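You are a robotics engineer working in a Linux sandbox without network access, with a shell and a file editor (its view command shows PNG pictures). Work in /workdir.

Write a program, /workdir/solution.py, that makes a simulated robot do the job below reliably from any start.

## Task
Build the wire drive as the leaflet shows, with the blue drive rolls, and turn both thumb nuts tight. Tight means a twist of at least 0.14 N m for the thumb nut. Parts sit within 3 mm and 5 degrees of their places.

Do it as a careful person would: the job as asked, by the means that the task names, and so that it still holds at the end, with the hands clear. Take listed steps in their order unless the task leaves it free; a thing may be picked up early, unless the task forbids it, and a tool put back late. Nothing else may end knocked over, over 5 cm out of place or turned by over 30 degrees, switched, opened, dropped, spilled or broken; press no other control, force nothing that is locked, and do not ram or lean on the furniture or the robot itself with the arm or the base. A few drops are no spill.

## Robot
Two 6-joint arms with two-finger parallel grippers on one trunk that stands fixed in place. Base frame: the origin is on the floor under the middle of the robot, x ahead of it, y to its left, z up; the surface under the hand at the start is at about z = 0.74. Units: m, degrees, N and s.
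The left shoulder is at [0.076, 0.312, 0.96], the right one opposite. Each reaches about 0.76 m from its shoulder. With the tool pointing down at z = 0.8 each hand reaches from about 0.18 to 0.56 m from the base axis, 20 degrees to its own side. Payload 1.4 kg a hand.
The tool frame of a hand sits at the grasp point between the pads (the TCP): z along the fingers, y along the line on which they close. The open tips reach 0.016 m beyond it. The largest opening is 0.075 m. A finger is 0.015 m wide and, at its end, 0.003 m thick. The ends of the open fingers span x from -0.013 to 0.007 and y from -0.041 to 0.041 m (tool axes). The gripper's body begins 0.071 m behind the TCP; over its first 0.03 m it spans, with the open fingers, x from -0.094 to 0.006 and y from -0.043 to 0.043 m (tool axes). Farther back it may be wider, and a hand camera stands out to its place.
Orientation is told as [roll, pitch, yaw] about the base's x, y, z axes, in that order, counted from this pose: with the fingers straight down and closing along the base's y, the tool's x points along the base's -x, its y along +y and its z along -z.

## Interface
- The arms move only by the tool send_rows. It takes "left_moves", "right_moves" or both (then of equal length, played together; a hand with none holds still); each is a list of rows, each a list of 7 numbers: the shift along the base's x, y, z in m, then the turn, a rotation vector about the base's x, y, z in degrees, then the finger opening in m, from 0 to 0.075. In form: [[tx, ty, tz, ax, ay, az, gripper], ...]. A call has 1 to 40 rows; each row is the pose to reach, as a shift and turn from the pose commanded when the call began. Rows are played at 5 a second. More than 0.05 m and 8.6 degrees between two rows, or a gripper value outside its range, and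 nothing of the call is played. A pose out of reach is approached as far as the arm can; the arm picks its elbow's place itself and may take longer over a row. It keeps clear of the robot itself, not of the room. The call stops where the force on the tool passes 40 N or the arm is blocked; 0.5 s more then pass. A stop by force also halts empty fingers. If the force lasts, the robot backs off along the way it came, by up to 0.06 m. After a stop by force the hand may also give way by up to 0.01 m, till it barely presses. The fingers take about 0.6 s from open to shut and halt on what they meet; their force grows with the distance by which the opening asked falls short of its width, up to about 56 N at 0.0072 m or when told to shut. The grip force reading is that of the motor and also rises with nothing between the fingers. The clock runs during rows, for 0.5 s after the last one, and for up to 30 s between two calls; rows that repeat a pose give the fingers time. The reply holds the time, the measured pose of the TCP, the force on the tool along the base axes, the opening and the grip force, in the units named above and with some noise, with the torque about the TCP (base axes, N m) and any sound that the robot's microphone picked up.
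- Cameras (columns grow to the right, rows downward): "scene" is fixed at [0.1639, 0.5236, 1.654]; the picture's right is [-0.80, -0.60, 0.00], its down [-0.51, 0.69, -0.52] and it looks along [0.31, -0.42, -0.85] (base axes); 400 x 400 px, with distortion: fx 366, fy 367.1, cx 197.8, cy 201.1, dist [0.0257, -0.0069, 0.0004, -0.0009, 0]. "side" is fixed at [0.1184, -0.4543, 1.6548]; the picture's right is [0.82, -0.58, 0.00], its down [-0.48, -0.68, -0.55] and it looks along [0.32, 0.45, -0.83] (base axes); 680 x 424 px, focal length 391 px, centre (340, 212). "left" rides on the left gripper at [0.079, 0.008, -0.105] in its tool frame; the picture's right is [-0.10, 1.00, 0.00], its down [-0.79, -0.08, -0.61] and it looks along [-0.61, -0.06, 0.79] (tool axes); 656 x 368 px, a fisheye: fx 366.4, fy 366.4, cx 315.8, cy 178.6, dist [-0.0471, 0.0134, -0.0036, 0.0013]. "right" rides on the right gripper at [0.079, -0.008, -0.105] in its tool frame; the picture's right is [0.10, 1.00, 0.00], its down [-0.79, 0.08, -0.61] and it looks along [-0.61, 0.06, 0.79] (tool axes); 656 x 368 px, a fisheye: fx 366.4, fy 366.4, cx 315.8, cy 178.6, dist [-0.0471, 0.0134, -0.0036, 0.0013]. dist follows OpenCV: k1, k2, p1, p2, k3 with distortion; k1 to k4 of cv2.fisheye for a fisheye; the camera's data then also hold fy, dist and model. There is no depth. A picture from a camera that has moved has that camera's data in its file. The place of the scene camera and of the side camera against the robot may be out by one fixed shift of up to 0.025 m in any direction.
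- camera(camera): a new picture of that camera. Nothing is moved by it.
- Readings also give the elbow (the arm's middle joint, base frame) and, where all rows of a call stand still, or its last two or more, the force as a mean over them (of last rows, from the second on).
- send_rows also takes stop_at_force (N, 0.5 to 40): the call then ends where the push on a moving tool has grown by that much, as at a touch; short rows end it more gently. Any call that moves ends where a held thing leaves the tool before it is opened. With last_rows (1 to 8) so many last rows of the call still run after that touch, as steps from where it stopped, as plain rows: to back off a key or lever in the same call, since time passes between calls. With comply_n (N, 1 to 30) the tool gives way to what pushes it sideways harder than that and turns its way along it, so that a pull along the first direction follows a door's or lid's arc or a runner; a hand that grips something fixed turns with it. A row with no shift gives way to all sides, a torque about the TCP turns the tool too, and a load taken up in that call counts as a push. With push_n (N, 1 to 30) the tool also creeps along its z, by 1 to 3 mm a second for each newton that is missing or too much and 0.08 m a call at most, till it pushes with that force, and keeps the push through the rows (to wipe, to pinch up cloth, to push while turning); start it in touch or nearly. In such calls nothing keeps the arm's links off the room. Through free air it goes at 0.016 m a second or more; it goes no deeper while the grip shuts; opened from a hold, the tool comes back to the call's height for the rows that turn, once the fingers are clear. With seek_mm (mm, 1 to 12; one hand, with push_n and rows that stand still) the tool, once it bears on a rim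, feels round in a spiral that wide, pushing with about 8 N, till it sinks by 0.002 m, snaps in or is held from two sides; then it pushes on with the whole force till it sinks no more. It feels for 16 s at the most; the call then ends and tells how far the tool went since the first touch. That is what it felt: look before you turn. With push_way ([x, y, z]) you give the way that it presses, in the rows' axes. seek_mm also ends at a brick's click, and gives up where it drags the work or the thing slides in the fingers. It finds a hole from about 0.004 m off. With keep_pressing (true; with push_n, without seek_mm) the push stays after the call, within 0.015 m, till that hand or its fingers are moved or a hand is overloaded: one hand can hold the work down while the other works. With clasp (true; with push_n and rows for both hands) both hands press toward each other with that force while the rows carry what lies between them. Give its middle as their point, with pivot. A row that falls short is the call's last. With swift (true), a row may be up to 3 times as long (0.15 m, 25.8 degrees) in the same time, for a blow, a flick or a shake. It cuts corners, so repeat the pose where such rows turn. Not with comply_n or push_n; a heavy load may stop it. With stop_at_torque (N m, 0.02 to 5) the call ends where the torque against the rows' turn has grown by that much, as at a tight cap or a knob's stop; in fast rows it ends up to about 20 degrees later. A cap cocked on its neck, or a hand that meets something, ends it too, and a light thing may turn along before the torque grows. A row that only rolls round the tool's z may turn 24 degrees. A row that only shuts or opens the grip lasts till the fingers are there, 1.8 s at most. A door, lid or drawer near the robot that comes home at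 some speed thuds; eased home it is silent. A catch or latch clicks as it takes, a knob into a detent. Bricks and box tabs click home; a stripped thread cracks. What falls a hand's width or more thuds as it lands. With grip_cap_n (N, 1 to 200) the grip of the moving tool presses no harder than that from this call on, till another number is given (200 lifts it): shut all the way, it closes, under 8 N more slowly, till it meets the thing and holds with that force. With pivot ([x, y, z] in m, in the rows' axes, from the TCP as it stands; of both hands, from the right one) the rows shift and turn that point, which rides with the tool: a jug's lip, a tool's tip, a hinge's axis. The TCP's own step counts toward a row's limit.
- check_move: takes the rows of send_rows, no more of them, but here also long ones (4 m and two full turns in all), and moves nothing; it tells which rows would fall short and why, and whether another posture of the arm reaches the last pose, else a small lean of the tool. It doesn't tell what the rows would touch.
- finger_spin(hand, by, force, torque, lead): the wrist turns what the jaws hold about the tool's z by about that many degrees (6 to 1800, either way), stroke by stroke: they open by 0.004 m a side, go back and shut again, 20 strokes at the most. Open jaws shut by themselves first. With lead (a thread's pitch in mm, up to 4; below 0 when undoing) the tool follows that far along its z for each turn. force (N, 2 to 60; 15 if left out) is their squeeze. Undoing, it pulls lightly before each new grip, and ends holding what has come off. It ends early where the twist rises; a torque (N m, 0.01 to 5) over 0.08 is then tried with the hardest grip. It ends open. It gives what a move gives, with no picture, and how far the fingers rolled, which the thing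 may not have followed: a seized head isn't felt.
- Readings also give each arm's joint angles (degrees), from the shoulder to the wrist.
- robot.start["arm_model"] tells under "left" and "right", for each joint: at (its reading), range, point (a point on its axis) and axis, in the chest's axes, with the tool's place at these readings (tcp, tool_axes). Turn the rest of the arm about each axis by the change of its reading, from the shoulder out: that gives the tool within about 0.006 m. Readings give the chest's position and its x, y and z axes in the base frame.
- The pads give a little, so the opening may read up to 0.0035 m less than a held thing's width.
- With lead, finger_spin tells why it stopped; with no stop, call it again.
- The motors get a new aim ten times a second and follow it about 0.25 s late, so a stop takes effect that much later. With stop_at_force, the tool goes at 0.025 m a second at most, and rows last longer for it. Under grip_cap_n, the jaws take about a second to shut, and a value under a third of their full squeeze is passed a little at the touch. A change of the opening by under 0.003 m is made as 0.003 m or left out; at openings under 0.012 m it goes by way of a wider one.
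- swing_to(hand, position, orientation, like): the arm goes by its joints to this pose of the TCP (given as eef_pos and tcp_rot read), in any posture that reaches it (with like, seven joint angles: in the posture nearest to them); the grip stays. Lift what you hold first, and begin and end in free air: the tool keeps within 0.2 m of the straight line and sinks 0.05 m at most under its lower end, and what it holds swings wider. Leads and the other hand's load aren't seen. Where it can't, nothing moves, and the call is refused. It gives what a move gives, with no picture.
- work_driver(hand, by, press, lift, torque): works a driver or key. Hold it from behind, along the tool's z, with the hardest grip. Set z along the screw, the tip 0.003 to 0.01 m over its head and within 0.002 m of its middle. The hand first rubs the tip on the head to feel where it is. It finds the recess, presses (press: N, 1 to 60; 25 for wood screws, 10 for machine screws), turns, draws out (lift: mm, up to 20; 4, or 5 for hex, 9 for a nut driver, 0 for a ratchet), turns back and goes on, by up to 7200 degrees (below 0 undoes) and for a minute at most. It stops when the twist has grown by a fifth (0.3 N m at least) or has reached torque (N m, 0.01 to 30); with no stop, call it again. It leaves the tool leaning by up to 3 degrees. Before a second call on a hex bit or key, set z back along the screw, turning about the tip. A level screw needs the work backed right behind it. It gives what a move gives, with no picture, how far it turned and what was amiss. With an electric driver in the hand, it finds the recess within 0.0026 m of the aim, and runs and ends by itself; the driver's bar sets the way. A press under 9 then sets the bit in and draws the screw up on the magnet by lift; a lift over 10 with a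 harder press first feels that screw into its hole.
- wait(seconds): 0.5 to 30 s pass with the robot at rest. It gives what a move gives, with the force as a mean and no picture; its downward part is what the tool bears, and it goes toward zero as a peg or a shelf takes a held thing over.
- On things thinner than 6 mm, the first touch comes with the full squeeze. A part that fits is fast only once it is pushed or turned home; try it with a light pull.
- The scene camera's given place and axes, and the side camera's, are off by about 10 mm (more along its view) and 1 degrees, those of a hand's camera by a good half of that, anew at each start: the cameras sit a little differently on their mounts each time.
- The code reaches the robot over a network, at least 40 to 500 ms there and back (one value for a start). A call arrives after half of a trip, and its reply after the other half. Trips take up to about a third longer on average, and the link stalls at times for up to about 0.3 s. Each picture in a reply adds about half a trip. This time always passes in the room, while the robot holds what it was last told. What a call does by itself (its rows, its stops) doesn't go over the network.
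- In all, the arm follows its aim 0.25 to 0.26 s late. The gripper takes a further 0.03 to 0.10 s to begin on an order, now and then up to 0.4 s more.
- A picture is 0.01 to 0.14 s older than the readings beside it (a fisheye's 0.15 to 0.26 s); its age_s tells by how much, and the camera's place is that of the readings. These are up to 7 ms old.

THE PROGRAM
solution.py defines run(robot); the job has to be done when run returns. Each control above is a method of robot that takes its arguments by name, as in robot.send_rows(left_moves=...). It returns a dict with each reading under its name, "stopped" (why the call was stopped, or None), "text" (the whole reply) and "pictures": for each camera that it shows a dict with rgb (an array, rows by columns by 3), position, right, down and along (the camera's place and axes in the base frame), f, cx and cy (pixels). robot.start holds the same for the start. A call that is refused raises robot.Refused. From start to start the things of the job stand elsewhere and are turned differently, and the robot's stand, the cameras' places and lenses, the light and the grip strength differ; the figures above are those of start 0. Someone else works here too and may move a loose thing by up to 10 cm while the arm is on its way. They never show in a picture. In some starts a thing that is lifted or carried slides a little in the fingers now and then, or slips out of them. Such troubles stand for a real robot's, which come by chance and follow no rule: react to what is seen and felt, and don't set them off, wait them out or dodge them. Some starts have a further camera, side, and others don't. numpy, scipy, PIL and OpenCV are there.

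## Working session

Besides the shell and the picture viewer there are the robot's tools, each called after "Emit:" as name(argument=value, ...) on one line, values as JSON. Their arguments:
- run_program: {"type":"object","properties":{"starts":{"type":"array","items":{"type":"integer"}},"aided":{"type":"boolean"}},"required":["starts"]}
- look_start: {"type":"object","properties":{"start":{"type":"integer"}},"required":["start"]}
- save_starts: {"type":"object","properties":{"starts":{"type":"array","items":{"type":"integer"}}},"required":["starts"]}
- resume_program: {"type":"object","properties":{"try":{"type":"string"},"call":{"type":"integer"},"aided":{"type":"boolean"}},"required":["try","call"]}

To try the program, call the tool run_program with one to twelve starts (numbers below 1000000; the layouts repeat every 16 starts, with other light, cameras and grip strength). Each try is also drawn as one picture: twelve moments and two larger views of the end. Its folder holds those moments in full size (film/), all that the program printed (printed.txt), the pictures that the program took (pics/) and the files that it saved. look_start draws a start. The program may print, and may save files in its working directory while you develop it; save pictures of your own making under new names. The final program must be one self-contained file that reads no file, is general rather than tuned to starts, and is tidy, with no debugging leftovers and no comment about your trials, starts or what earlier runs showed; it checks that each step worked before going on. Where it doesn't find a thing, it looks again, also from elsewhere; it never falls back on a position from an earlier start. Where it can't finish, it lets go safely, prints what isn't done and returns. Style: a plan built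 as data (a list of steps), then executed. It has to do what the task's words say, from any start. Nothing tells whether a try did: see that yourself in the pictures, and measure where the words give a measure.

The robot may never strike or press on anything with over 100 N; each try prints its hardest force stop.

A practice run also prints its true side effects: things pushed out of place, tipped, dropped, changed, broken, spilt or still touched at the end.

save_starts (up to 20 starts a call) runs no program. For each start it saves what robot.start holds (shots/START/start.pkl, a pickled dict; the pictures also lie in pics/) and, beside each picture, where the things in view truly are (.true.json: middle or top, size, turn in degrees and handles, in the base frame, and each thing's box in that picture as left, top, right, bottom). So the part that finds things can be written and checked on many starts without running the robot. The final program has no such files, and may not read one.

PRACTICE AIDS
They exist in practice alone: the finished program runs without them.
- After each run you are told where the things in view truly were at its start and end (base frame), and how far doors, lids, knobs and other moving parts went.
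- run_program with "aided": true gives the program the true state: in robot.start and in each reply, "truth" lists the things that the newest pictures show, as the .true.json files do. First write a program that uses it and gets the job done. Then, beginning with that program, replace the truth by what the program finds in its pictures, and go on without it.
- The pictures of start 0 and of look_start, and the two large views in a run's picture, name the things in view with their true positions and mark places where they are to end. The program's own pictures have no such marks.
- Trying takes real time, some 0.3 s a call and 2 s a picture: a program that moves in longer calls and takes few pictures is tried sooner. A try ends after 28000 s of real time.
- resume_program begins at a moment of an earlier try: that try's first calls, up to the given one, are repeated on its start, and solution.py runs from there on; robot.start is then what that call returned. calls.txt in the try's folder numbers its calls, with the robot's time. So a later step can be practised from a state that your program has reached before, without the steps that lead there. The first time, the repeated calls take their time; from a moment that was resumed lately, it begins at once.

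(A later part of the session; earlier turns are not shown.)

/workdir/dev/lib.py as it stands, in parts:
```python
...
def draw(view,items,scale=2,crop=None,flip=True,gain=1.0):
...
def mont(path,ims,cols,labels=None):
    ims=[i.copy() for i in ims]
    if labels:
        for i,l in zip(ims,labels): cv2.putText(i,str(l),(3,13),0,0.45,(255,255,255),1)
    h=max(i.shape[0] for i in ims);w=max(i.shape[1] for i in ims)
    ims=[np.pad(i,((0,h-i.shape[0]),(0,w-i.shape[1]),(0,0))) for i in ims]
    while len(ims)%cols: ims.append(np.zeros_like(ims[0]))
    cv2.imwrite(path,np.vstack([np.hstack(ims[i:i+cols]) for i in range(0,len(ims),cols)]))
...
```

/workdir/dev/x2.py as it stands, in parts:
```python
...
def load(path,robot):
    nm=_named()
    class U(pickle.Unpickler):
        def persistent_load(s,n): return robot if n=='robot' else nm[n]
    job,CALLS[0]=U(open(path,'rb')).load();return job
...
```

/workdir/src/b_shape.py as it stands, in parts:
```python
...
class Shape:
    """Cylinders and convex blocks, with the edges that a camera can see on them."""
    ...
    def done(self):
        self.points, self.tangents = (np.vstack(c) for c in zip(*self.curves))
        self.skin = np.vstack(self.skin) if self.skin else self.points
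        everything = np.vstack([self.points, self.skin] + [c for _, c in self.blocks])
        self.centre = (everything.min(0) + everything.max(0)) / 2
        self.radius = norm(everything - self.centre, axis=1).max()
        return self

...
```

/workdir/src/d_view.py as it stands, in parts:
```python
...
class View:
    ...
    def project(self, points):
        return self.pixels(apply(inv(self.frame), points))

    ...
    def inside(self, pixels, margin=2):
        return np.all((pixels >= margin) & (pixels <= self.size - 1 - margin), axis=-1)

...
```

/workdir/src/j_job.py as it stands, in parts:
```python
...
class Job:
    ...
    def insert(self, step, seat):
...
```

```bash
cd /workdir; cut -c1-420 runs/028_start40/out.txt
```

```text
first 0.5908323088380945 [ 393.64 -322.25  791.14] -137.65337277235997 1.9902503388012773
right 0.6 [ 0.66  3.27  1.09 -0.13  0.08 -0.31] [ -3.   9. 102.  67.  91.   0.]
right 0.64 [ 0.04 -2.99 -0.9  -0.38  0.18  0.03] [ -43.    9.  119.   57.   53. -100.]
right 0.63 [-1.71 -1.39  0.78  0.2   0.26  0.19] [-22. -14. 141.  30.  68. -43.]
right 0.62 [-1.95  0.85  1.69  0.69  0.01  0.19] [ 37.  -4. 134.  46. 127.  87.]
right 0.57 [ 0.97  1.07 -0.21  0.09  0.02 -0.29] [ 19.  12. 104.  66. 110. 101.]
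[-0.02 -0.41  1.76  0.89  0.07 -3.01  0.23 -0.65 -4.58 -0.09  0.28 -0.02 -0.    0.    0.05  0.3  -0.51] [ 379.21 -322.68  789.43] -134.75913053393154
survey right [ 443.81 -129.25  965.  ] [24. 38. 57. 75. 90.  3.]
survey right [ 470.94 -212.75  965.  ] [12. 38. 57. 75. 90.  3.]
survey right [ 205.12 -551.22  990.  ] [-59.  22.  77.  88.  91.   4.]
survey right [ 149.73 -575.88  990.  ] [-71.  22.  77.  88.  90.   4.]
left 0.57 [-14.25   1.93  -6.41  -1.33   1.     0.2 ] [63. 42. 74. 25. 89.  0.]
left 0.52 [-3.72  0.46 -2.08 -0.15  0.31  0.13] [ 51.  58.  45.  48.  65. -35.]
left 0.55 [ 0.91 -1.07  0.01 -0.05  0.21  0.08] [ 57.  63.  29.  60.  80. -18.]
left 0.55 [-0.92  0.06  1.51 -0.11  0.22  0.  ] [62. 57. 41. 53. 90. -0.]
left 0.57 [-2.   -0.23  0.31 -0.02  0.29  0.03] [ 67.  61.  32.  59. 100.  17.]
[-0.2  -0.35  1.31 -1.66 -1.4  -0.29 -2.52  0.65 -2.93 -0.11  0.09 -0.01 -6.08 -0.76 -3.44 -0.08 -1.16] [ 385.19 -324.05  789.36] -135.26278923364032
cover [0.12 0.11 0.21 0.11 0.14 0.09 0.08 0.06 0.03 0.01 0.02 0.01 0.01 0.  ] 56.0
res [0.8  0.64 0.39 0.1  0.13 0.15]
== checkpoint s call 32
real 72.05103921890259 6.073008749
{'stopped': None, 'text': 'every row is in reach', 'every row is in reach': '', 'truth': [{'name': 'small gear', 'centre': [0.449, -0.149, 0.749], 'size': [0.025, 0.025, 0.018], 'yaw': -158.0, 'tilt': 0, 'foot_top_z': [0.74, 0.758]}, {'name': 'large gear', 'centre': [0.396, -0.111, 0.75], 'size': [0.04, 0.04, 0.02], 'yaw': -113.0, 'tilt': 0, 'foot_top_z': [0.74, 0.76]}, {'name': 'drive roll', 'centre': [0.24, -0.327,
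100 -488 0 0 [-67.  13. 150.  15.  90. -65.] right hand would fall short: row 2 (row 2: the arm would meet the robot's body; short by 0.064 m and 0.0 degrees; no clear posture reaches the last pose from here; it does with the tool turned by [11.0, 11.0, 0.0] degrees about the base axes)
100 -488 -15 0 [-69.  14. 148.  15.  90. -51.] right hand would fall short: row 2 (row 2: the arm would meet the robot's body; short by 0.062 m and 0.0 degrees; no clear posture reaches the last pose from here; it does with the tool turned by [13.0, 8.0, 0.0] degrees about the base axes)
100 -488 -45 0 [-73.  17. 144.  17.  90. -25.] every row is in reach
100 -488 -78 0 [-79.  18. 142.  17.  91.   2.] right hand would fall short: row 2 (row 2: the arm would meet the robot's body; short by 0.007 m and 0.0 degrees; no clear posture reaches the last pose from here; it does with the tool turned by [-3.0, 15.0, 0.0] degrees about the base axes)
100 -488 -45 -24 [-67.  36. 123.  40.  99. -18.] every row is in reach
100 -488 -78 -24 [-79.  38. 119.  44.  91.   2.] every row is in reach
100 -488 -15 -24 [-57.  32. 132.  32. 106. -37.] right hand would fall short: row 2 (row 2: the arm would meet the robot's body; short by 0.051 m and 0.0 degrees; no clear posture reaches the last pose from here; it does with the tool turned by [4.0, 14.0, 0.0] degrees about the base axes)
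100 -470 0 0 [-65.  10. 154.  14.  90. -62.] right hand would fall short: row 2 (row 2: the arm would meet the robot's body; short by 0.114 m and 0.0 degrees; no clear posture reaches the last pose from here; it does with the tool turned by [30.0, 0.0, 0.0] degrees about the base axes)
100 -470 -15 0 [-67.  12. 151.  14.  90. -49.] right hand would fall short: row 2 (row 2: the arm would meet the robot's body; short by 0.115 m and 0.0 degrees; no clear posture reaches the last pose from here; it does with the tool turned by [26.0, 15.0, 0.0] degrees about the base axes)
100 -470 -45 0 [-72.  14. 148.  15.  90. -24.] right hand would fall short: row 2 (row 2: the arm would meet the robot's body; short by 0.089 m and 0.0 degrees; no clear posture reaches the last pose from here; it does with the tool turned by [15.0, 0.0, 0.0] degrees about the base axes)
100 -470 -78 0 [-78.  15. 147.  16.  91.   3.] right hand would fall short: row 2 (row 2: the arm would meet the robot's body; short by 0.022 m and 0.0 degrees; no clear posture reaches the last pose from here; it does with the tool turned by [8.0, 13.0, 0.0] degrees about the base axes)
100 -470 -45 -24 [-66.  34. 128.  38.  99. -16.] right hand would fall short: row 2 (row 2: the arm would meet the robot's body; short by 0.11 m and 0.0 degrees; another posture of the arm reaches the last pose)
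100 -470 -78 -24 [-78.  36. 124.  41.  91.   3.] every row is in reach
100 -470 -15 -24 [-55.  30. 136.  30. 106. -35.] right hand would fall short: row 2 (row 2: the arm would meet the robot's body; short by 0.116 m and 0.0 degrees; no clear posture reaches the last pose from here; it does with the tool turned by [24.0, 15.0, -9.0] degrees about the base axes)
100 -450 0 0 [-62.   7. 158.  12.  90. -60.] right hand would fall short: row 2 (row 2: the arm would meet the robot's body; short by 0.114 m and 0.0 degrees; no clear posture reaches the last pose from here)
100 -450 -15 0 [-64.   9. 156.  13.  90. -47.] right hand would fall short: row 2 (row 2: the arm would meet the robot's body; short by 0.115 m and 0.0 degrees; no clear posture reaches the last pose from here)
100 -450 -45 0 [-70.  11. 152.  14.  90. -22.] right hand would fall short: row 2 (row 2: the arm would meet the robot's body; short by 0.116 m and 0.0 degrees; no clear posture reaches the last pose from here)
100 -450 -78 0 [-77.  12. 151.  14.  91.   4.] right hand would fall short: row 2 (row 2: the arm would meet the robot's body; short by 0.133 m and 0.0 degrees; no clear posture reaches the last pose from here; it does with the tool turned by [8.0, 13.0, 0.0] degrees about the base axes)
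100 -450 -45 -24 [-64.  32. 132.  36.  98. -14.] right hand would fall short: row 2 (row 2: the arm would meet the robot's body; short by 0.117 m and 0.0 degrees; no clear posture reaches the last pose from here; it does with the tool turned by [1.0, 29.0, 9.0] degrees about the base axes)
100 -450 -78 -24 [-77.  33. 129.  39.  90.   4.] right hand would fall short: row 2 (row 2: the arm would meet the robot's body; short by 0.112 m and 0.0 degrees; another posture of the arm reaches the last pose)
100 -450 -15 -24 [-52.  28. 140.  29. 105. -32.] right hand would fall short: row 2 (row 2: the arm would meet the robot's body; short by 0.116 m and 0.0 degrees; no clear posture reaches the last pose from here)
240 -327 0 0 [ -7.  16. 146.  16.  90.  -4.] every row is in reach
240 -327 -15 0 [-10.  16. 146.  16.  90.   8.] every row is in reach
240 -327 -45 0 [-15.  15. 147.  15.  91.  32.] every row is in reach
240 -327 -78 0 [-20.  12. 151.  14.  91.  60.] every row is in reach
240 -327 -45 -24 [-22.  35. 127.  38.  81.  24.] every row is in reach
240 -327 -78 -24 [-33.  30. 137.  29.  74.  45.] every row is in reach
240 -327 -15 -24 [-11.  37. 123.  42.  89.   7.] every row is in reach
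240 -327 70 0 [  5.  11. 153.  14.  90. -63.] every row is in reach
210 -327 0 0 [ -8.  11. 153.  14.  90.  -5.] right hand would fall short: row 2 (row 2: the arm would meet the robot's body; short by 0.133 m and 0.0 degrees; another posture of the arm reaches the last pose)
210 -327 -15 0 [-11.  11. 153.  14.  90.   6.] right hand would fall short: row 2 (row 2: the arm would meet the robot's body; short by 0.137 m and 0.0 degrees; another posture of the arm reaches the last pose)
210 -327 -45 0 [-18.  11. 154.  13.  91.  30.] right hand would fall short: row 2 (row 2: the arm would meet the robot's body; short by 0.049 m and 0.0 degrees; no clear posture reaches the last pose from here; it does with the tool turned by [-11.0, 11.0, 0.0] degrees about the base axes)
210 -327 -78 0 [-24.   8. 158.  13.  91.  57.] right hand would fall short: row 2 (row 2: the arm would meet the robot's body; short by 0.083 m and 0.0 degrees; no clear posture reaches the last pose from here; it does with the tool turned by [-6.0, 29.0, 0.0] degrees about the base axes)
210 -327 -45 -24 [-25.  32. 134.  35.  82.  22.] every row is in reach
210 -327 -78 -24 [-38.  27. 143.  27.  76.  41.] right hand would fall short: row 2 (row 2: the arm would meet the robot's body; short by 0.079 m and 0.0 degrees; no clear posture reaches the last pose from here; it does with the tool turned by [-3.0, 13.0, 6.0] degrees about the base axes)
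210 -327 -15 -24 [-12.  33. 131.  38.  89.   5.] every row is in reach
210 -327 70 0 [  5.   6. 160.  12.  90. -62.] right hand would fall short: row 2 (row 2: the arm would meet the robot's body; short by 0.079 m and 0.0 degrees; no clear posture reaches the last pose from here; it does with the tool turned by [5.0, 14.0, 0.0] degrees about the base axes)
258 -410 0 0 [-25.  22. 136.  20.  90. -22.] every row is in reach
258 -410 -15 0 [-27.  22. 135.  20.  90.  -9.] every row is in reach
258 -410 -45 0 [-32.  22. 135.  20.  91.  16.] every row is in reach
258 -410 -78 0 [-37.  21. 138.  19.  91.  44.] every row is in reach
258 -410 -45 -24 [-34.  42. 111.  48.  86.  13.] every row is in reach
258 -410 -78 -24 [-44.  38. 119.  41.  78.  34.] every row is in reach
258 -410 -15 -24 [-25.  42. 111.  48.  94.  -6.] every row is in reach
258 -410 70 0 [-18.  16. 146.  16.  90. -86.] every row is in reach
```

```bash
cd /workdir; cat > /tmp/p.py <<'E'
import sys; sys.path.insert(0,'/workdir/dev')
from lib import *
V=pickle.load(open('/workdir/runs/028_start40/plat.pkl','rb'))
s=Shape(4);s.box((-75,165),(-435,435),(843,893));s.done()
mont('/workdir/v/a.png',[draw(v,[(s,np.eye(4))],1,gain=1.5) for v in V],2)
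E
python3 /tmp/p.py
```

```text
(no output)
```

View /workdir/v/a.png

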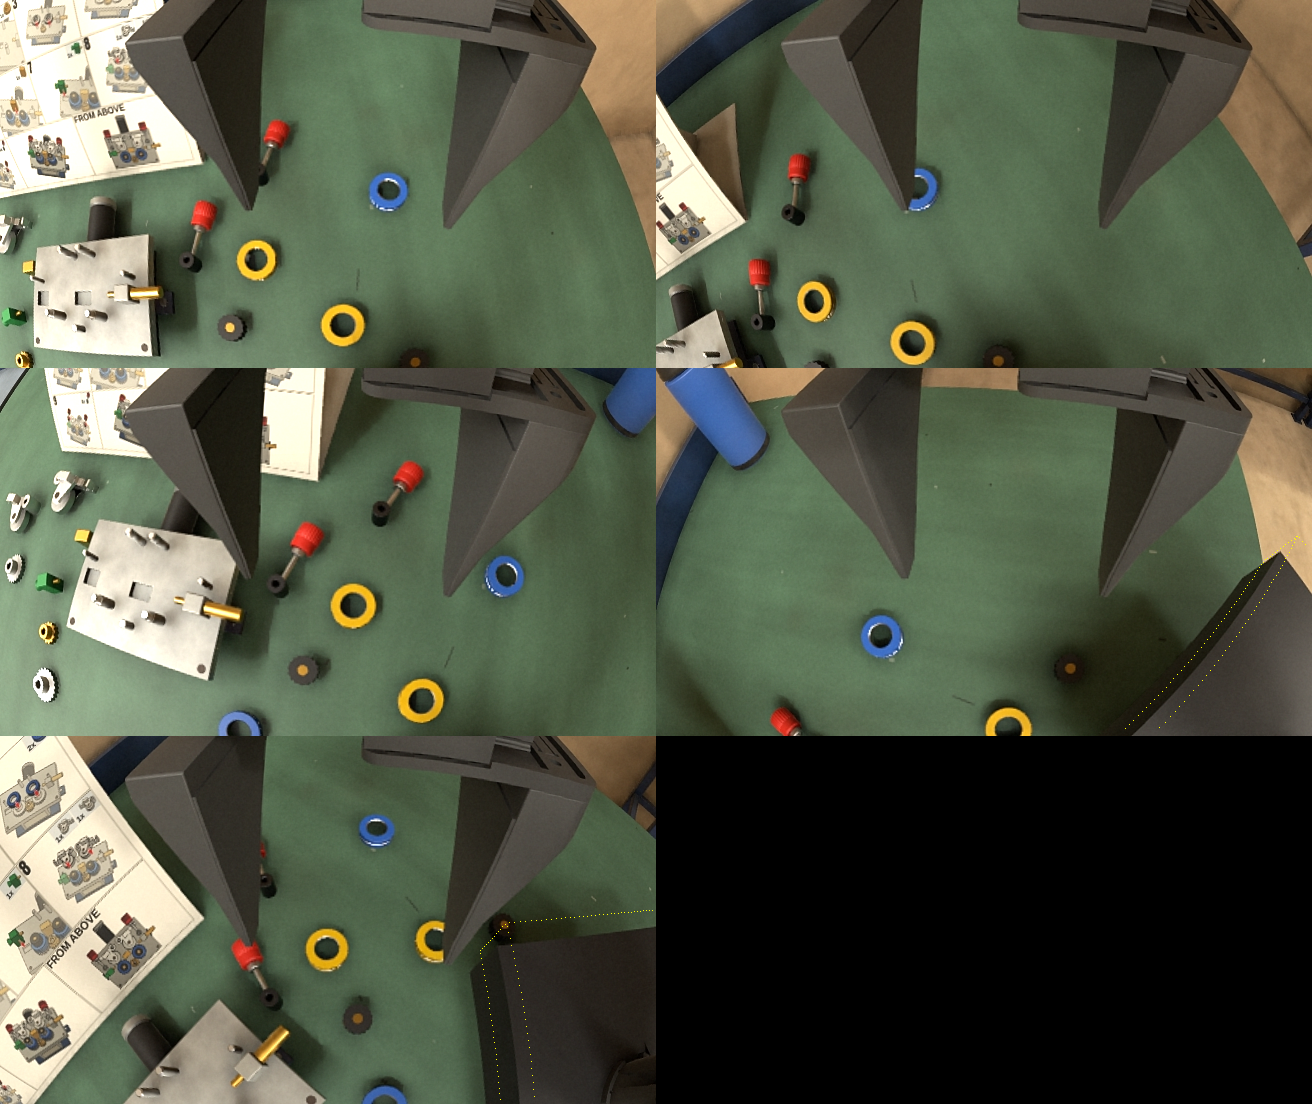

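```bash
cd /workdir; cat > /tmp/p.py <<'E'
import sys; sys.path.insert(0,'/workdir/dev')
from lib import *
V=pickle.load(open('/workdir/runs/028_start40/plat.pkl','rb'))
ims=[]
for v in V:
    for p in ((218,-618,746),(176,-479,746),(100,-488,747)):
        c=v.project(np.array(p,float))
        if v.inside(c,15):
            im=cv2.getRectSubPix(np.ascontiguousarray(v.rgb[:,:,::-1]),(64,64),tuple(c));ims.append(np.clip(cv2.resize(im,None,fx=4,fy=4,interpolation=cv2.INTER_CUBIC)[::-1,::-1]*1.3,0,255).astype('uint8'))
mont('/workdir/v/a.png',ims,6)
E
python3 /tmp/p.py; ls runs/024_start4 runs/023_start4 runs/022_start4 | head -80
```

```text
runs/022_start4:
calls.txt
ck_t.pkl
film
film.png
out.txt
pics
printed.txt
s01_sight.png
solution.py

runs/023_start4:
calls.txt
film
film.png
out.txt
pics
printed.txt
s01_spot.png
s02_spot.png
s03_spot.png
s04_sight.png
s05_sight.png
s06_sight.png
s07_sight.png
s08_sight.png
s09_sight.png
s10_sight.png
s11_sight.png
solution.py

runs/024_start4:
calls.txt
ck_11.pkl
ck_7.pkl
ck_8.pkl
ck_9.pkl
film
film.png
out.txt
pics
printed.txt
s01_spot.png
s02_spot.png
s03_spot.png
s04_sight.png
s05_sight.png
s06_sight.png
s07_check.png
s08_spot.png
s09_spot.png
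s10_spot.png
s11_spot.png
s12_sight.png
s13_sight.png
s14_check.png
s15_spot.png
s16_spot.png
s17_sight.png
s18_sight.png
s19_check.png
s20_spot.png
s21_spot.png
s22_spot.png
s23_spot.png
s24_sight.png
s25_sight.png
s26_check.png
solution.py
```

View /workdir/v/a.png

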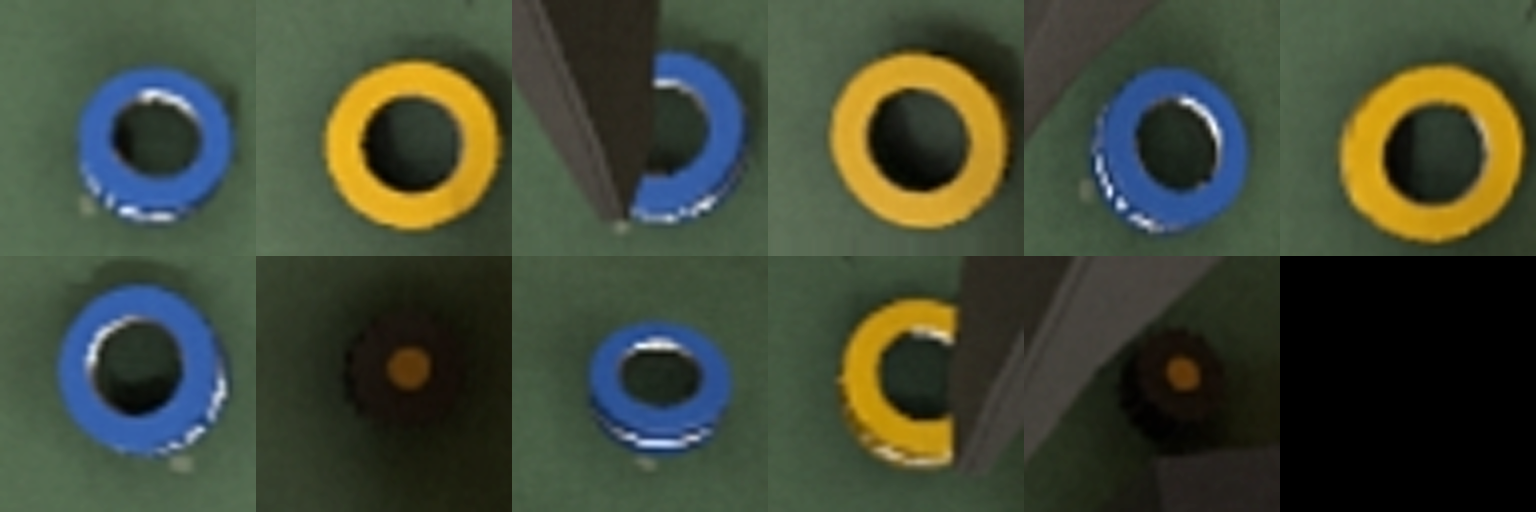

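```bash
cd /workdir; grep -l "blue" runs/*/out.txt; grep -h -n -i "CHECK\|plan " runs/0{19,20,21,22,23,24}*/out.txt | cut -c1-200
```

```text
runs/018_start1/out.txt
runs/018_start4/out.txt
1:[119 252s] plan left thumb nut right 1.04 16 26
10:== checkpoint n call 130
39:== checkpoint m call 169
37:== checkpoint t call 167
1:[171 433s] plan middle guide left 4.49 32 13.80
28:    seat=J.insert(st,seat);J.release(width);J.check(st,seat);save(J,i);print('real',time.time()-t0)
1:[171 433s] plan middle guide left 4.49 32 13.80
14:[194 481s] CHECK middle guide 0.63 [ 0.07 -0.14  0.07 -0.19 -0.13 -0.53] plate 0.55
15:== checkpoint 7 call 194
17:[194 481s] plan inlet guide left 3.55 16 15.50
30:[214 518s] CHECK inlet guide 0.63 [-0.46  0.48  1.35 -0.18 -0.21 -0.97] plate 0.61
31:== checkpoint 8 call 214
33:[214 518s] plan left pressure arm left 1.16 32 23.70
43:[231 554s] CHECK left pressure arm 0.57 [-0.06  0.6   0.02  0.29 -0.27  1.91] plate 0.50
44:== checkpoint 9 call 231
47:[231 554s] plan left tensioner right 4.50 32 16.20
60:[252 598s] CHECK left tensioner 0.48 [-0.14 -0.41  0.43 -0.19 -0.    0.36] plate 0.56
61:== checkpoint 11 call 252
```

```bash
cd /workdir; cut -c1-200 runs/018_start4/out.txt | tail -75; ls runs/018_start4 runs/018_start4/pics | head -150 | tr '\n' ' '
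```

```text
right 0.66 [ 0.37 -0.34  1.78  0.21  0.09 -0.02] [ 52.  25.  98.  41. 124.  62.]
[ 0.    0.13  0.68 -1.78  0.57  0.3  -1.15 -0.32 -1.5   0.14  0.17  0.03] [508.38 -49.63 786.  ] -89.96792140428832
left 0.57 [ 9.66 -5.78  7.61 -0.03 -2.73  1.01] [38. 34. 74. 52. 90. -0.]
left 0.56 [-2.43  1.08 -0.83 -0.26  0.28  0.11] [ 21.  59.  35.  78.  59. -74.]
left 0.6 [-1.23  0.42  3.93  0.36 -0.09  0.07] [ 56.  59.  35.  78. 117.  77.]
left 0.56 [-0.31  2.48  1.26 -0.08 -0.35  0.22] [ 38.  14. 117.   9.  88.   1.]
left 0.63 [-0.39 -0.85  0.14 -0.04 -0.12  0.05] [ 58.  36.  82.  41. 122.  60.]
[-0.48  0.41  0.27  1.    1.33 -1.44 -0.69 -0.15  0.32 -0.36 -0.02  0.07] [504.17 -42.28 786.25] -89.0314795908374
res [0.73 0.62 0.81 0.11 0.19 0.13]
== checkpoint c call 24
[24 0s] plan small gear left 0.13 16 18
[26 58s] spot small gear 30 0.51 [-4.36 -5.77 -5.97 -2.79  2.07 15.72]
[28 62s] spot small gear 0 0.58 [-0.33  0.82  0.01  0.08 -0.07  0.12]
[28 62s] at grasp [ 0.01 -1.1  -0.69]
[29 64s] closed 16.40 18
[31 67s] sight held 0.48 [ 0.5   0.38 -0.32  0.52 -0.23 -0.46] plate 0.56 [ 2.32 -0.96 -0.97  0.06 -0.09 -0.12]
[33 68s] sight held 0.50 [ 0.21  0.33 -0.25  0.38 -0.18 -0.14] plate 0.59 [ 2.26 -1.14 -1.69  0.03  0.03 -0.04]
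[35 77s] feel 0 14.50 [-3.32 -0.23 15.31] [0.86 0.26 8.45] [-1.4  1.5 -0.1]
[36 80s] lower [ 0.11  1.21 -0.15  0.39 -0.19  0.15] [ 0.1 -0.4  2.3]
[40 84s] CHECK small gear 0.49 [ 0.26  0.28 -0.32  0.35 -0.41  0.85] plate 0.60
== checkpoint 0 call 40
[40 84s] plan left large gear right 0.08 16 21.30
[43 95s] spot large gear 30 0.67 [-6.6   0.27 -1.26  0.06  1.43 10.21]
[45 99s] spot large gear 0 0.65 [ 1.59  0.22 -0.17  0.09 -0.02 -0.65]
[45 99s] at grasp [-1.53  1.81 -0.75]
[47 104s] spot large gear 0 0.64 [ 0.06 -0.05 -0.13  0.13 -0.   -0.21]
[47 104s] at grasp [1.04 0.47 0.8 ]
[48 105s] closed 21.10 21.30
[50 108s] sight held 0.60 [ 0.01  0.05 -0.45 -0.2  -0.24  5.58] plate 0.67 [ 0.8   1.68 -0.05  0.09  0.16 -0.17]
[52 109s] sight held 0.58 [-0.06  0.05 -0.06 -0.07  0.11  0.31] plate 0.63 [ 1.26  1.8  -0.38  0.08  0.2  -0.2 ]
[54 118s] feel 0 28.10 [-4.52  0.13 33.29] [-1.67  1.04 19.52] [ 0.  -0.1 -1.2]
[55 122s] lower [ 0.14 -1.8   1.19 -0.09  0.24 -0.02] [-0.7  0.8  1.3]
[59 126s] CHECK left large gear 0.51 [ 0.48 -0.51  0.92 -0.   -0.03 -0.01] plate 0.63
== checkpoint 1 call 59
[59 126s] plan right large gear left 0.41 24 21.30
[62 134s] spot large gear 30 0.54 [-8.67 -3.96 -4.09 -1.49  2.61 10.57]
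[64 138s] spot large gear 0 0.58 [-1.16  1.64 -0.34 -0.01  0.04 -0.46]
[64 138s] at grasp [ 0.2  -1.32 -0.18]
[65 139s] closed 21.10 21.30
[67 143s] sight held 0.52 [ 0.13  0.4  -0.17  0.48  0.2  -0.05] plate 0.58 [ 2.91 -0.35  0.2   0.11 -0.15 -0.06]
[69 144s] sight held 0.51 [ 0.17  0.16 -0.1   0.25 -0.12 -0.  ] plate 0.61 [ 3.35 -0.76  0.17  0.07 -0.17 -0.04]
[71 153s] feel 0 28.10 [-3.48 -0.09 29.63] [-1.03  0.19 19.74] [ 0.7 -0.5 -0.7]
[72 157s] lower [-2.39 -0.4   0.15  0.03  0.14  0.08] [-1.5  0.9  1.1]
[76 161s] CHECK right large gear 0.36 [-0.28 -0.37  0.84  0.12  0.11 -0.13] plate 0.57
== checkpoint 2 call 76
[76 161s] plan left blue roll right 0.98 16 40
[79 171s] spot blue drive roll 30 0.74 [-5.87  4.11 -5.01  0.07  1.25  1.15]
[81 175s] spot blue drive roll 0 0.75 [ 1.17  0.02 -0.01  0.12 -0.12 -0.  ]
[81 175s] at grasp [-1.72  1.15 -1.5 ]
[83 179s] spot blue drive roll 0 0.74 [ 0.15  0.1   0.04  0.16 -0.11 -0.  ]
[83 179s] at grasp [0.25 0.47 0.27]
[84 181s] closed 38.90 40
[86 184s] sight held 0.69 [-0.23 -0.08 -0.27  0.34  0.15 -0.  ] plate 0.66 [-0.11  1.13 -0.74  0.06  0.1   0.06]
[88 186s] sight held 0.69 [-0.01  0.1  -0.06  0.09 -0.   -0.  ] plate 0.66 [ 1.19  1.64 -0.23  0.05  0.17 -0.06]
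[90 195s] feel 0 11.70 [-3.53 -0.42 17.04] [ 2.72 -0.35 11.02] [-1.3 -1.2  2.4]
[92 196s] sight held 0.70 [ 0.03  0.05 -0.07 -0.02 -0.05 -0.  ] plate 0.65 [-0.75  0.6   0.4   0.13  0.26  0.14]
[94 206s] feel 0 11.70 [-1.82 -0.28 15.54] [ 1.11 -0.17  4.14] [-0.8 -1.  -0.9]
[95 208s] lower [ 0.2   1.15 -1.64  0.51 -0.09 -0.24] [-0.8 -0.1 -0.6]
[99 212s] CHECK left blue roll 0.72 [-0.63  0.86 -0.71  0.26 -0.21 -0.  ] plate 0.65
== checkpoint 3 call 99
[99 212s] plan right blue roll right 1.06 8 40
[101 217s] spot blue drive roll 30 0.76 [-3.77  4.51 -5.69  0.23  0.93  0.64]
[103 221s] spot blue drive roll 0 0.74 [-0.48 -0.14  0.26  0.18 -0.09 -0.  ]
[103 221s] at grasp [-1.74 -0.06 -0.2 ]
[105 226s] spot blue drive roll 0 0.73 [-0.01  0.04  0.02  0.16 -0.13 -0.  ]
[105 226s] at grasp [-2.08  0.16 -0.34]
[107 230s] spot blue drive roll 0 0.74 [ 0.57 -0.07  0.24  0.17 -0.08 -0.  ]
[107 230s] at grasp [1.06 0.24 0.96]
[108 232s] closed 38.90 40
[110 235s] sight held 0.65 [-0.13  0.46 -0.07  0.4  -0.12 -0.  ] plate 0.63 [-1.84 -0.47 -1.1  -0.02  0.31  0.27]
[112 237s] sight held 0.65 [-0.05  0.12 -0.12  0.19 -0.   -0.  ] plate 0.63 [-1.53 -0.72 -1.09 -0.04  0.28  0.33]
[114 246s] feel 0 11.70 [-2.64 -0.15 18.27] [0.71 0.05 4.24] [-1.5 -0.9 -0.7]
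[115 249s] lower [ 0.98  0.07 -0.75  0.33 -0.22  0.1 ] [0.6 0.5 2.2]
[119 252s] CHECK right blue roll 0.67 [-0.27  0.78 -0.37 -0.29 -0.01 -0.  ] plate 0.61
== checkpoint 4 call 119
runs/018_start4: calls.txt ck_0.pkl ck_1.pkl ck_2.pkl ck_3.pkl ck_4.pkl ck_c.pkl film film.png out.txt pics printed.txt s01_spot.png s02_spot.png s03_sight.png s04_sight.png s05_check.png s06_spot.png s07_spot.png s08_spot.png s09_sight.png s10_sight.png s11_check.png s12_spot.png s13_spot.png s14_sight.png s15_sight.png s16_check.png s17_spot.png s18_spot.png s19_spot.png s20_sight.png s21_sight.png s22_sight.png s23_check.png s24_spot.png s25_spot.png s26_spot.png s27_spot.png s28_sight.png s29_sight.png s30_check.png solution.py  runs/018_start4/pics: 000_left.json 000_left.png 000_right.json 000_right.png 000_scene.json 000_scene.png 000_side.json 000_side.png 002_right.json 002_right.png 005_right.json 005_right.png 007_right.json 007_right.png 010_right.json 010_right.png 013_right.json 013_right.png 015_right.json 015_right.png 019_left.json 019_left.png 022_left.json 022_left.png 025_left.json 025_left.png 027_left.json 027_left.png 030_left.json 030_left.png 034_left.json 034_left.png 036_left.json 036_left.png 040_left.json 040_left.png 042_left.json 042_left.png 052_left.json 052_left.png 056_right.json 056_right.png 059_right.json 059_right.png 061_right.json 061_right.png 065_right.json 065_right.png 067_right.json 067_right.png 076_right.json 076_right.png 080_left.json 080_left.png 083_left.json 083_left.png 086_left.json 086_left.png 088_left.json 088_left.png 097_left.json 097_left.png 101_right.json 101_right.png 103_right.json 103_right.png 106_right.json 106_right.png 109_right.json 109_right.png 111_right.json 111_right.png 116_right.json 116_right.png 125_right.json 125_right.png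 127_right.json 127_right.png 129_right.json 129_right.png 132_right.json 132_right.png 134_right.json 134_right.png 137_right.json 137_right.png 139_right.json 139_right.png 147_right.json 147_right.png 
```

```bash
cd /workdir/runs/018_start4/pics; python3 -c "
import cv2,numpy as np
ims=[]
for n in ('061_right','065_right','103_right','106_right','132_right','134_right'):
    im=cv2.imread(n+'.png')[::-1,::-1]
    ims.append(cv2.resize(im[130:330,200:460],None,fx=2.4,fy=2.4,interpolation=cv2.INTER_CUBIC))
cv2.imwrite('/workdir/v/a.png',np.vstack([np.hstack(ims[:3]),np.hstack(ims[3:])]))
"; ls /workdir/start0 /workdir/v | head -70 | tr '\n' ' '
```

```text
/workdir/start0: pics  /workdir/v: a.png b.png c.png o1.txt o2.txt 
```

View /workdir/v/a.png

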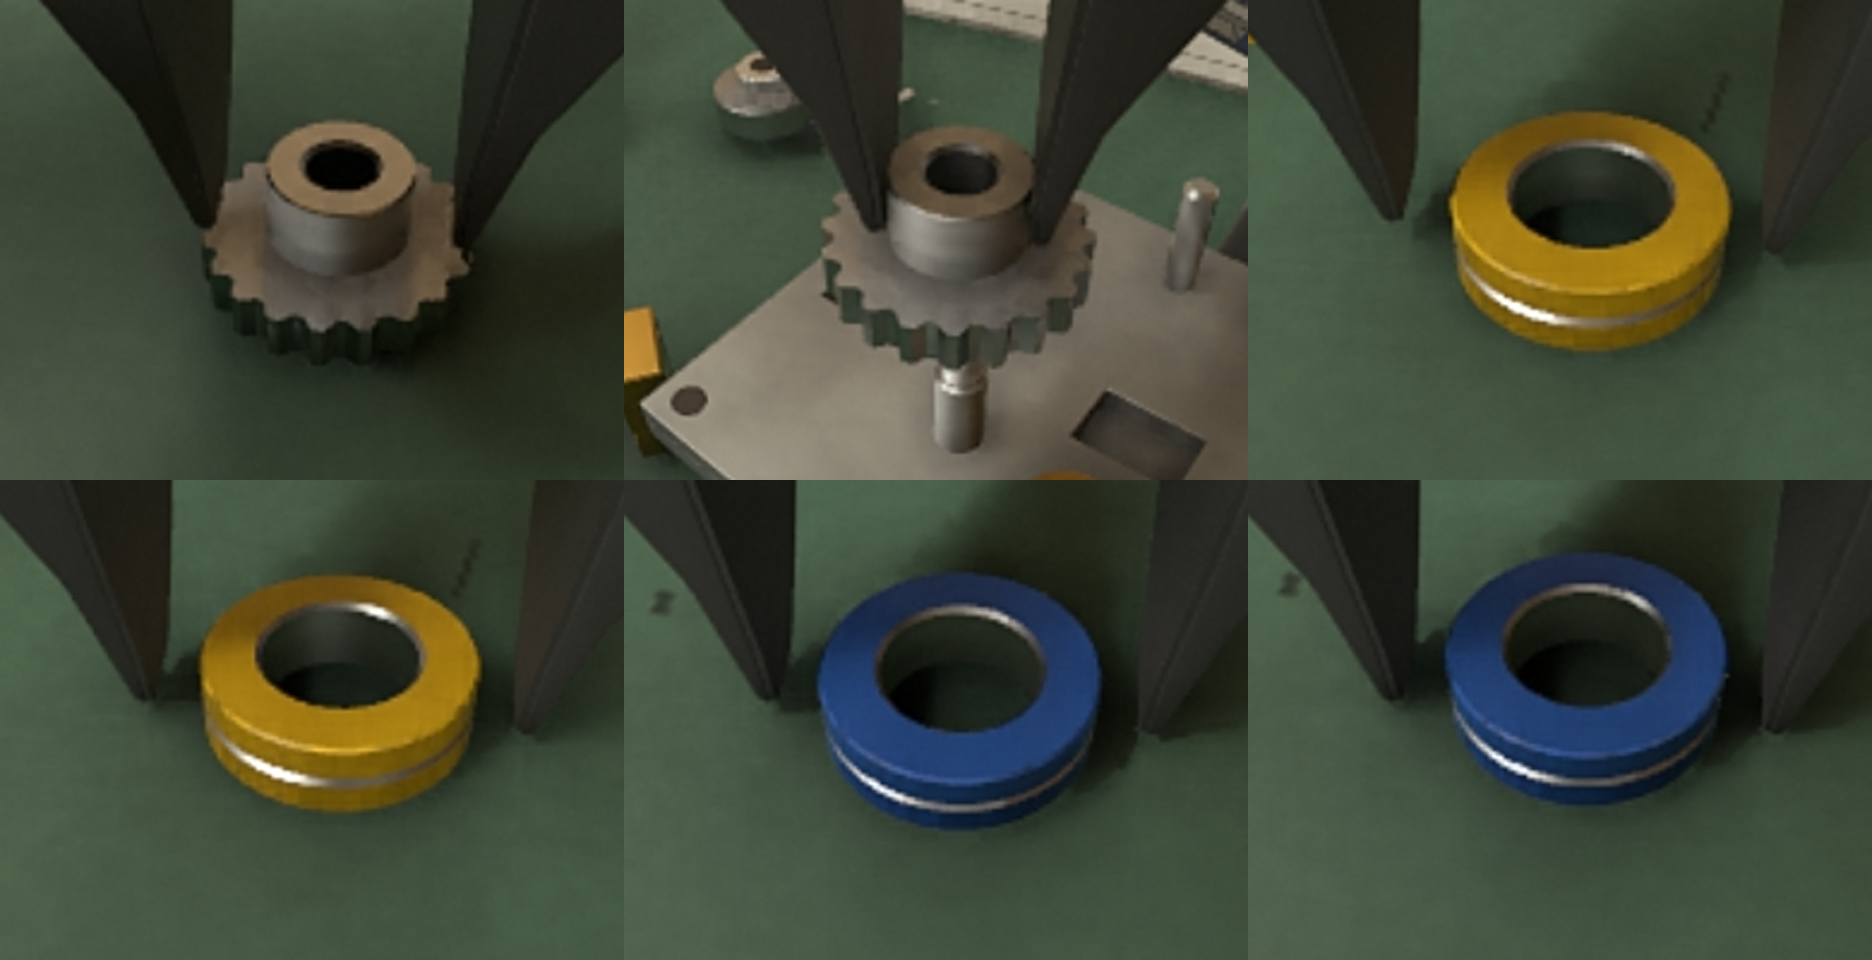

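```bash
cd /workdir; for r in 020 021; do echo == $r; cat runs/${r}_start4/solution.py | cut -c1-220; cut -c1-170 runs/${r}_start4/out.txt | tail -52; done
```

```text
== 020
import sys; sys.path.insert(0,'/workdir/dev')
from x2 import *
@logged
def run(robot):
    robot=Counting(robot)
    J=load('/workdir/runs/019_start4/ck_n.pkl',robot);B=J.bench;st=PLAN[5];arm=J.arm;width=26
    plate=J.sight()
    seat=inv(B.plate)@arm.tool@J.held;seat=st.seat@turn('z',heading(seat))
    G=plate@seat
    arm.settle(shift(z=13)@G@inv(J.held),step=6)
    J.lower(shift(z=8)@G,6);
    def rep(t): print(t,'%.0f'%arm.reply['time_s'],d6(G,arm.tool@J.held),'lag',arm.chain.solve(arm.command)-arm.chain.solve(arm.read),arm.reply[arm.side+'_moment'],fmt(arm.opening),arm.reply[arm.side+'_gripper_force'])
    hi,lo=70,-70
    a=0
    for k in range(22):
        z=3 if k==0 else -4
        n=math.ceil((a-lo)/7.5);arm.play([shift(z=z)@G@turn('z',x)@inv(J.held) for x in np.linspace(a,lo,n+1)[1:]],1.0*(-1.0)**np.arange(n));rep('turned')
        z=-2
        arm.grip(width+8);
        n=math.ceil((hi-lo)/18);arm.play([shift(z=z)@G@turn('z',x)@inv(J.held) for x in np.r_[np.linspace(lo,hi,n+1)[1:],[hi]*5]],(1.8,-1.4,1,0),swift=True);rep('back');a=hi
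        if k%2==0:
            v=arm.look();f=max((fit([v],NUT.shape,shift(z=h)@G,belief((1,1,3),(1,1,5)),B.assembly(plate)) for h in (0,3,6)),key=lambda f:f.score);p=fit([v],PLATE,plate,belief(1.5,0.3),B.assembly()[1:]+[(NUT.shape,f.place
        arm.grip(0,grip_cap_n=15)
    save(J,'m')
back 383 [-1.    1.21  3.31  0.32 -0.27 70.08] lag [-0.15  0.04  0.71 -0.68 -0.27 -0.08] [-0.01, 0.01, -0.02] 33.80 0.0
turned 389 [  1.55  -0.14   2.43   0.29  -0.08 -69.49] lag [ 0.28  1.27 -0.77  0.14  0.13  0.97] [0.08, 0.07, 0.02] 25.20 12.5
back 393 [-0.18  1.2   2.72  0.32 -0.27 69.88] lag [-0.07  0.22  0.23 -0.34 -0.29 -0.21] [0.02, 0.02, -0.01] 34.00 0.0
   NUT 10 0.44 [ 1.44  0.35  5.08  0.27 -0.55  0.1 ]
turned 400 [  1.44  -1.1    1.62   0.18  -0.07 -69.88] lag [ 0.25  1.4  -1.2   0.28  0.2   0.51] [0.13, -0.07, 0.04] 25.00 11.3
back 404 [-0.2   1.04  1.51  0.27 -0.13 70.11] lag [-0.03  0.09  0.2  -0.31 -0.13  0.05] [0.02, -0.01, -0.05] 34.00 0.0
turned 410 [  1.09  -1.35   0.34  -0.19  -0.55 -69.82] lag [ 0.25  0.38  0.51 -0.92  0.35  0.57] [0.12, -0.05, 0.08] 24.80 10.5
back 415 [-0.85  1.74 -0.8   0.22 -0.23 70.11] lag [-0.09 -0.4   0.61 -0.26 -0.23  0.  ] [-0.03, 0.02, 0.03] 33.80 0.1
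   NUT 12 0.46 [ 1.53  0.44  4.15  0.14 -0.48  0.11]
turned 421 [  1.36  -1.18  -2.05  -0.27  -0.34 -69.86] lag [ 0.35  0.61 -0.49  0.01  0.51  0.61] [0.03, -0.1, 0.04] 25.40 8.4
back 426 [-1.24 -0.25  3.01  0.27 -0.13 70.11] lag [-0.21  0.37  0.01 -0.35 -0.15 -0.13] [0.02, 0.02, 0.0] 34.40 0.0
turned 432 [  1.68  -0.42   1.8   -0.02   0.05 -69.65] lag [ 0.39  1.37 -1.08  0.34  0.44  0.88] [-0.04, 0.01, 0.06] 24.80 11.4
back 436 [-0.69  2.19  0.92  0.36 -0.17 69.98] lag [-0.03 -0.22  0.65 -0.33 -0.18 -0.07] [-0.02, 0.01, -0.04] 33.80 0.0
   NUT 14 0.42 [ 1.43  0.49  3.11  0.46 -0.47  0.14]
turned 443 [  1.3   -0.82  -0.54  -0.07  -0.46 -69.7 ] lag [ 0.28  0.48  0.1  -0.45  0.3   0.74] [0.02, 0.0, 0.01] 24.80 12.1
back 447 [ 0.09 -0.39 -0.43 -0.19 -0.14 69.93] lag [-0.1  -0.16  0.24 -0.47 -0.2  -0.21] [0.03, -0.01, 0.01] 33.80 0.0
turned 453 [  1.34  -0.92  -0.93  -0.16  -0.25 -69.64] lag [ 0.34  0.82 -0.64  0.13  0.45  0.84] [0.19, -0.04, 0.09] 25.40 12.2
back 458 [-0.71 -1.01 -1.83 -0.19 -0.14 70.03] lag [-0.22 -0.17 -0.06 -0.16 -0.2  -0.22] [-0.06, 0.0, 0.0] 34.40 0.2
   NUT 16 0.50 [ 1.65  0.44  2.26  0.23 -0.66  0.06]
turned 464 [  0.82  -1.81  -2.22   0.04  -0.58 -69.03] lag [ 0.13  0.66 -0.63  0.19  0.21  1.28] [0.11, -0.04, 0.18] 25.20 13.4
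back 469 [-1.02  1.38  3.01  0.27 -0.13 70.01] lag [-0.09 -0.12  0.93 -0.79 -0.15 -0.11] [-0.01, 0.0, 0.0] 34.00 0.1
   !! 215 send_rows stopped in row 17 (right hand): the held thing left the tool; the commanded pose is now the measured one ["right joints allow a turn about the tool's 
turned 474 [  6.83  15.59   5.54   3.05   1.1  -52.55] lag [0. 0. 0. 0. 0. 0.] [-0.02, 0.01, 0.04] 10.40 1.4
back 479 [ 0.53  0.31  1.71  0.13 -0.18 69.84] lag [-0.03  0.31 -0.17 -0.21 -0.21 -0.22] [0.05, -0.02, 0.01] 34.00 0.0
   NUT 18 0.46 [ 1.61  0.42  2.08  0.18 -0.65  0.06]
   !! 220 send_rows stopped in row 16 (right hand): the held thing left the tool; the commanded pose is now the measured one ["right joints allow a turn about the tool's 
turned 486 [  3.56  21.29   6.81   4.12   1.8  -43.5 ] lag [0. 0. 0. 0. 0. 0.] [-0.02, -0.02, 0.0] 0.00 18.9
back 490 [-1.71 -1.38  2.53  0.51 -0.82 70.05] lag [-0.56  1.11 -1.51  0.77 -0.83 -0.47] [-0.02, -0.03, 0.0] 34.00 0.0
   !! 224 send_rows stopped in row 14 (right hand): the held thing left the tool; the commanded pose is now the measured one ["right joints allow a turn about the tool's 
turned 495 [  0.2   18.27   5.75   3.28   1.47 -28.87] lag [0. 0. 0. 0. 0. 0.] [-0.01, -0.06, -0.02] 0.40 1.0
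   !! 226 send_rows stopped in row 4 (right hand): the force on the tool passed its limit at 40 N (the readings are from after the stop); the commanded pose is now the me
back 498 [ -0.07   3.57  -2.94   0.43   0.01 -29.28] lag [0. 0. 0. 0. 0. 0.] [-0.03, -0.03, 0.01] 34.20 0.1
   NUT 20 0.45 [ 0.1  -0.88  1.39 -0.26  0.2   0.12]
Traceback (most recent call last):
  File "/workdir/dev/x1.py", line 59, in run
    try: f(robot)
         ~^^^^^^^
  File "solution.py", line 17, in run
    n=math.ceil((a-lo)/7.5);arm.play([shift(z=z)@G@turn('z',x)@inv(J.held) for x in np.linspace(a,lo,n+1)[1:]],1.0*(-1.0)**np.arange(n));rep('turned')
                            ~~~~~~~~^^^^^^^^^^^^^^^^^^^^^^^^^^^^^^^^^^^^^^^^^^^^^^^^^^^^^^^^^^^^^^^^^^^^^^^^^^^^^^^^^^^^^^^^^^^^^^^^^^^^
  File "/workdir/src/f_arm.py", line 91, in play
    self.note(self.robot.send_rows(**{self.side + "_moves": rows}, **options))
              ~~~~~~~~~~~~~~~~~~~~^^^^^^^^^^^^^^^^^^^^^^^^^^^^^^^^^^^^^^^^^^^
  File "/workdir/dev/x2.py", line 22, in f
    CALLS[0]+=1;o=x(**k)
                  ~^^^^^
Refused: row 1 steps farther than a row can; nothing moved
== 021
import sys; sys.path.insert(0,'/workdir/dev')
from x2 import *
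@logged
def run(robot):
    robot=Counting(robot)
    J=load('/workdir/runs/019_start4/ck_n.pkl',robot);B=J.bench;st=PLAN[5];arm=J.arm;width=26
    plate=J.sight()
    seat=inv(B.plate)@arm.tool@J.held;seat=st.seat@turn('z',heading(seat))
    G=plate@seat
    def rep(t): print(t,'%.0f'%arm.reply['time_s'],d6(G,arm.tool@J.held),'lag',arm.chain.solve(arm.command)-arm.chain.solve(arm.read),arm.force,arm.reply[arm.side+'_moment'],fmt(arm.opening))
    def at(z,a=0): return shift(z=z)@G@turn('z',a)@inv(J.held)
    for k in range(3):
        J.feel(G,7.8,0);rep('felt')
        arm.settle(at(16),step=3);rep('pulled')
    J.feel(G,7.8,0);rep('felt')
    for a in (-15,-30,-45,-60):
        arm.play([at(-2,a+7.5),at(-2,a)]+[at(-2,a)]*4,zigzag(6));rep('turned %d'%a)
        arm.settle(at(15,a),step=3);rep('pulled')
        arm.settle(at(-2,a),step=3);rep('pushed')
[131 273s] sight held 0.41 [ 0.03 -0.03  0.03 -0.08 -0.07  0.  ] plate 0.67 [-0.71  0.79  0.09  0.07  0.24  0.17]
[133 282s] feel 0 7.80 [-1.75 -0.15 12.14] [-0.69 -0.05  8.35] [0.1 0.4 3.6]
felt 282 [ 0.39 -0.54  8.35  0.48  0.22  0.16] lag [-0.05  1.35 -0.46 -0.61 -0.05  0.08] [0.1 0.4 3.6] [-0.01, 0.03, 0.0] 24.80
pulled 286 [ 0.16  0.02 16.45 -0.    0.05 -0.01] lag [ 0.01 -0.05 -0.35  0.19  0.04 -0.06] [-0.6 -0.7  0.7] [0.0, 0.01, 0.01] 24.80
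[136 295s] feel 0 7.80 [-2.32 -0.51 13.35] [-0.39 -0.69  8.03] [-2.2 -1.6  2.8]
felt 295 [ 0.76  0.06  8.04  0.44  0.09 -0.17] lag [ 0.02  1.14 -0.14 -0.84 -0.21 -0.13] [-2.2 -1.6  2.8] [0.05, -0.07, -0.01] 24.70
pulled 299 [ 0.89 -0.09 17.74 -0.04 -0.08  0.06] lag [ 0.07  0.03 -0.21 -0.15 -0.01  0.11] [-0.6 -0.6 -0.6] [0.02, 0.01, 0.03] 24.70
[139 307s] feel 0 7.80 [-0.44  0.22 13.67] [3.61 0.88 8.73] [-2.4 -0.9  1.4]
felt 307 [-2.72  2.57  8.71  0.95  0.6  -0.01] lag [-0.09  0.89  0.44 -0.47 -0.08 -0.11] [-2.4 -0.9  1.4] [-0.01, 0.02, -0.01] 24.70
pulled 312 [ 0.14 -0.49 15.04  0.01 -0.16 -0.07] lag [-0.05 -0.15 -0.43  0.24 -0.2  -0.1 ] [1.9 1.2 0.3] [0.02, -0.01, -0.02] 24.70
[142 320s] feel 0 7.80 [-2.77 -0.25 11.6 ] [0.23 0.08 8.14] [-1.4 -1.1  2.4]
felt 320 [-0.22  0.16  8.14  0.43  0.3  -0.11] lag [ 0.01  0.97  0.04 -0.87 -0.07 -0.14] [-1.4 -1.1  2.4] [0.14, 0.12, -0.01] 24.50
turned -15 322 [  0.3    0.14   8.03   0.4    0.26 -14.46] lag [ 0.04  0.93 -0.19 -0.61  0.04  0.54] [-0.9 -0.4  2.2] [-0.07, 0.01, 0.01] 24.50
pulled 326 [  0.53   0.09   9.31  -0.18  -0.17 -15.12] lag [ 0.07 -0.78 -0.55  0.69 -0.1  -0.08] [ 2.2  0.5 -1.2] [-0.02, 0.07, -0.02] 24.50
pushed 330 [  0.43   0.33   8.41   0.31   0.23 -14.96] lag [ 0.09  0.66  0.07 -0.85 -0.07  0.06] [-0.8 -1.2  1.3] [-0.03, 0.1, -0.02] 24.50
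turned -30 332 [  0.58   0.13   8.38   0.4    0.27 -29.31] lag [ 0.09  1.01 -0.29 -0.54  0.    0.74] [-0.1 -0.6  1.9] [0.04, 0.13, -0.02] 24.50
pulled 336 [  0.49  -0.06   9.05  -0.21  -0.18 -30.09] lag [ 0.11 -0.79 -0.6   0.71 -0.04 -0.04] [ 1.3  1.3 -1.1] [0.07, 0.07, 0.01] 24.50
pushed 340 [  0.65   0.18   8.54   0.23   0.14 -30.03] lag [ 0.12  0.54  0.31 -1.11 -0.13  0.02] [ 0.1 -0.8  4.4] [0.03, 0.08, -0.04] 24.50
turned -45 342 [  1.08   0.16   8.47   0.35   0.2  -44.46] lag [ 0.15  0.94 -0.15 -0.7  -0.13  0.63] [-1.2 -1.   1.1] [0.14, -0.01, 0.04] 24.30
pulled 346 [  0.97  -0.23   9.16  -0.22  -0.26 -45.27] lag [ 0.18 -0.73 -0.67  0.64 -0.09 -0.19] [ 0.5 -0.9 -3.9] [-0.04, 0.04, 0.04] 24.30
pushed 350 [  1.12   0.15   8.27   0.36   0.1  -44.59] lag [ 0.15  0.7  -0.08 -0.75 -0.23  0.44] [0.8 0.4 3.2] [0.07, 0.14, -0.02] 24.30
turned -60 352 [  1.55   0.03   8.03   0.31  -0.06 -59.57] lag [ 0.17  0.6   0.33 -1.16 -0.36  0.59] [-1.7  0.2  2.7] [0.18, -0.11, -0.02] 24.30
pulled 356 [  1.04  -0.44   8.93  -0.21  -0.35 -60.25] lag [ 0.22 -0.73 -0.76  0.6  -0.12 -0.11] [-0.5 -0.8 -2.5] [0.13, -0.1, -0.01] 24.30
pushed 360 [  1.16  -0.27   8.22   0.31  -0.16 -59.6 ] lag [ 0.13  0.34  0.52 -1.32 -0.41  0.45] [-1.  -1.   0.6] [-0.01, -0.03, 0.05] 24.30
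```

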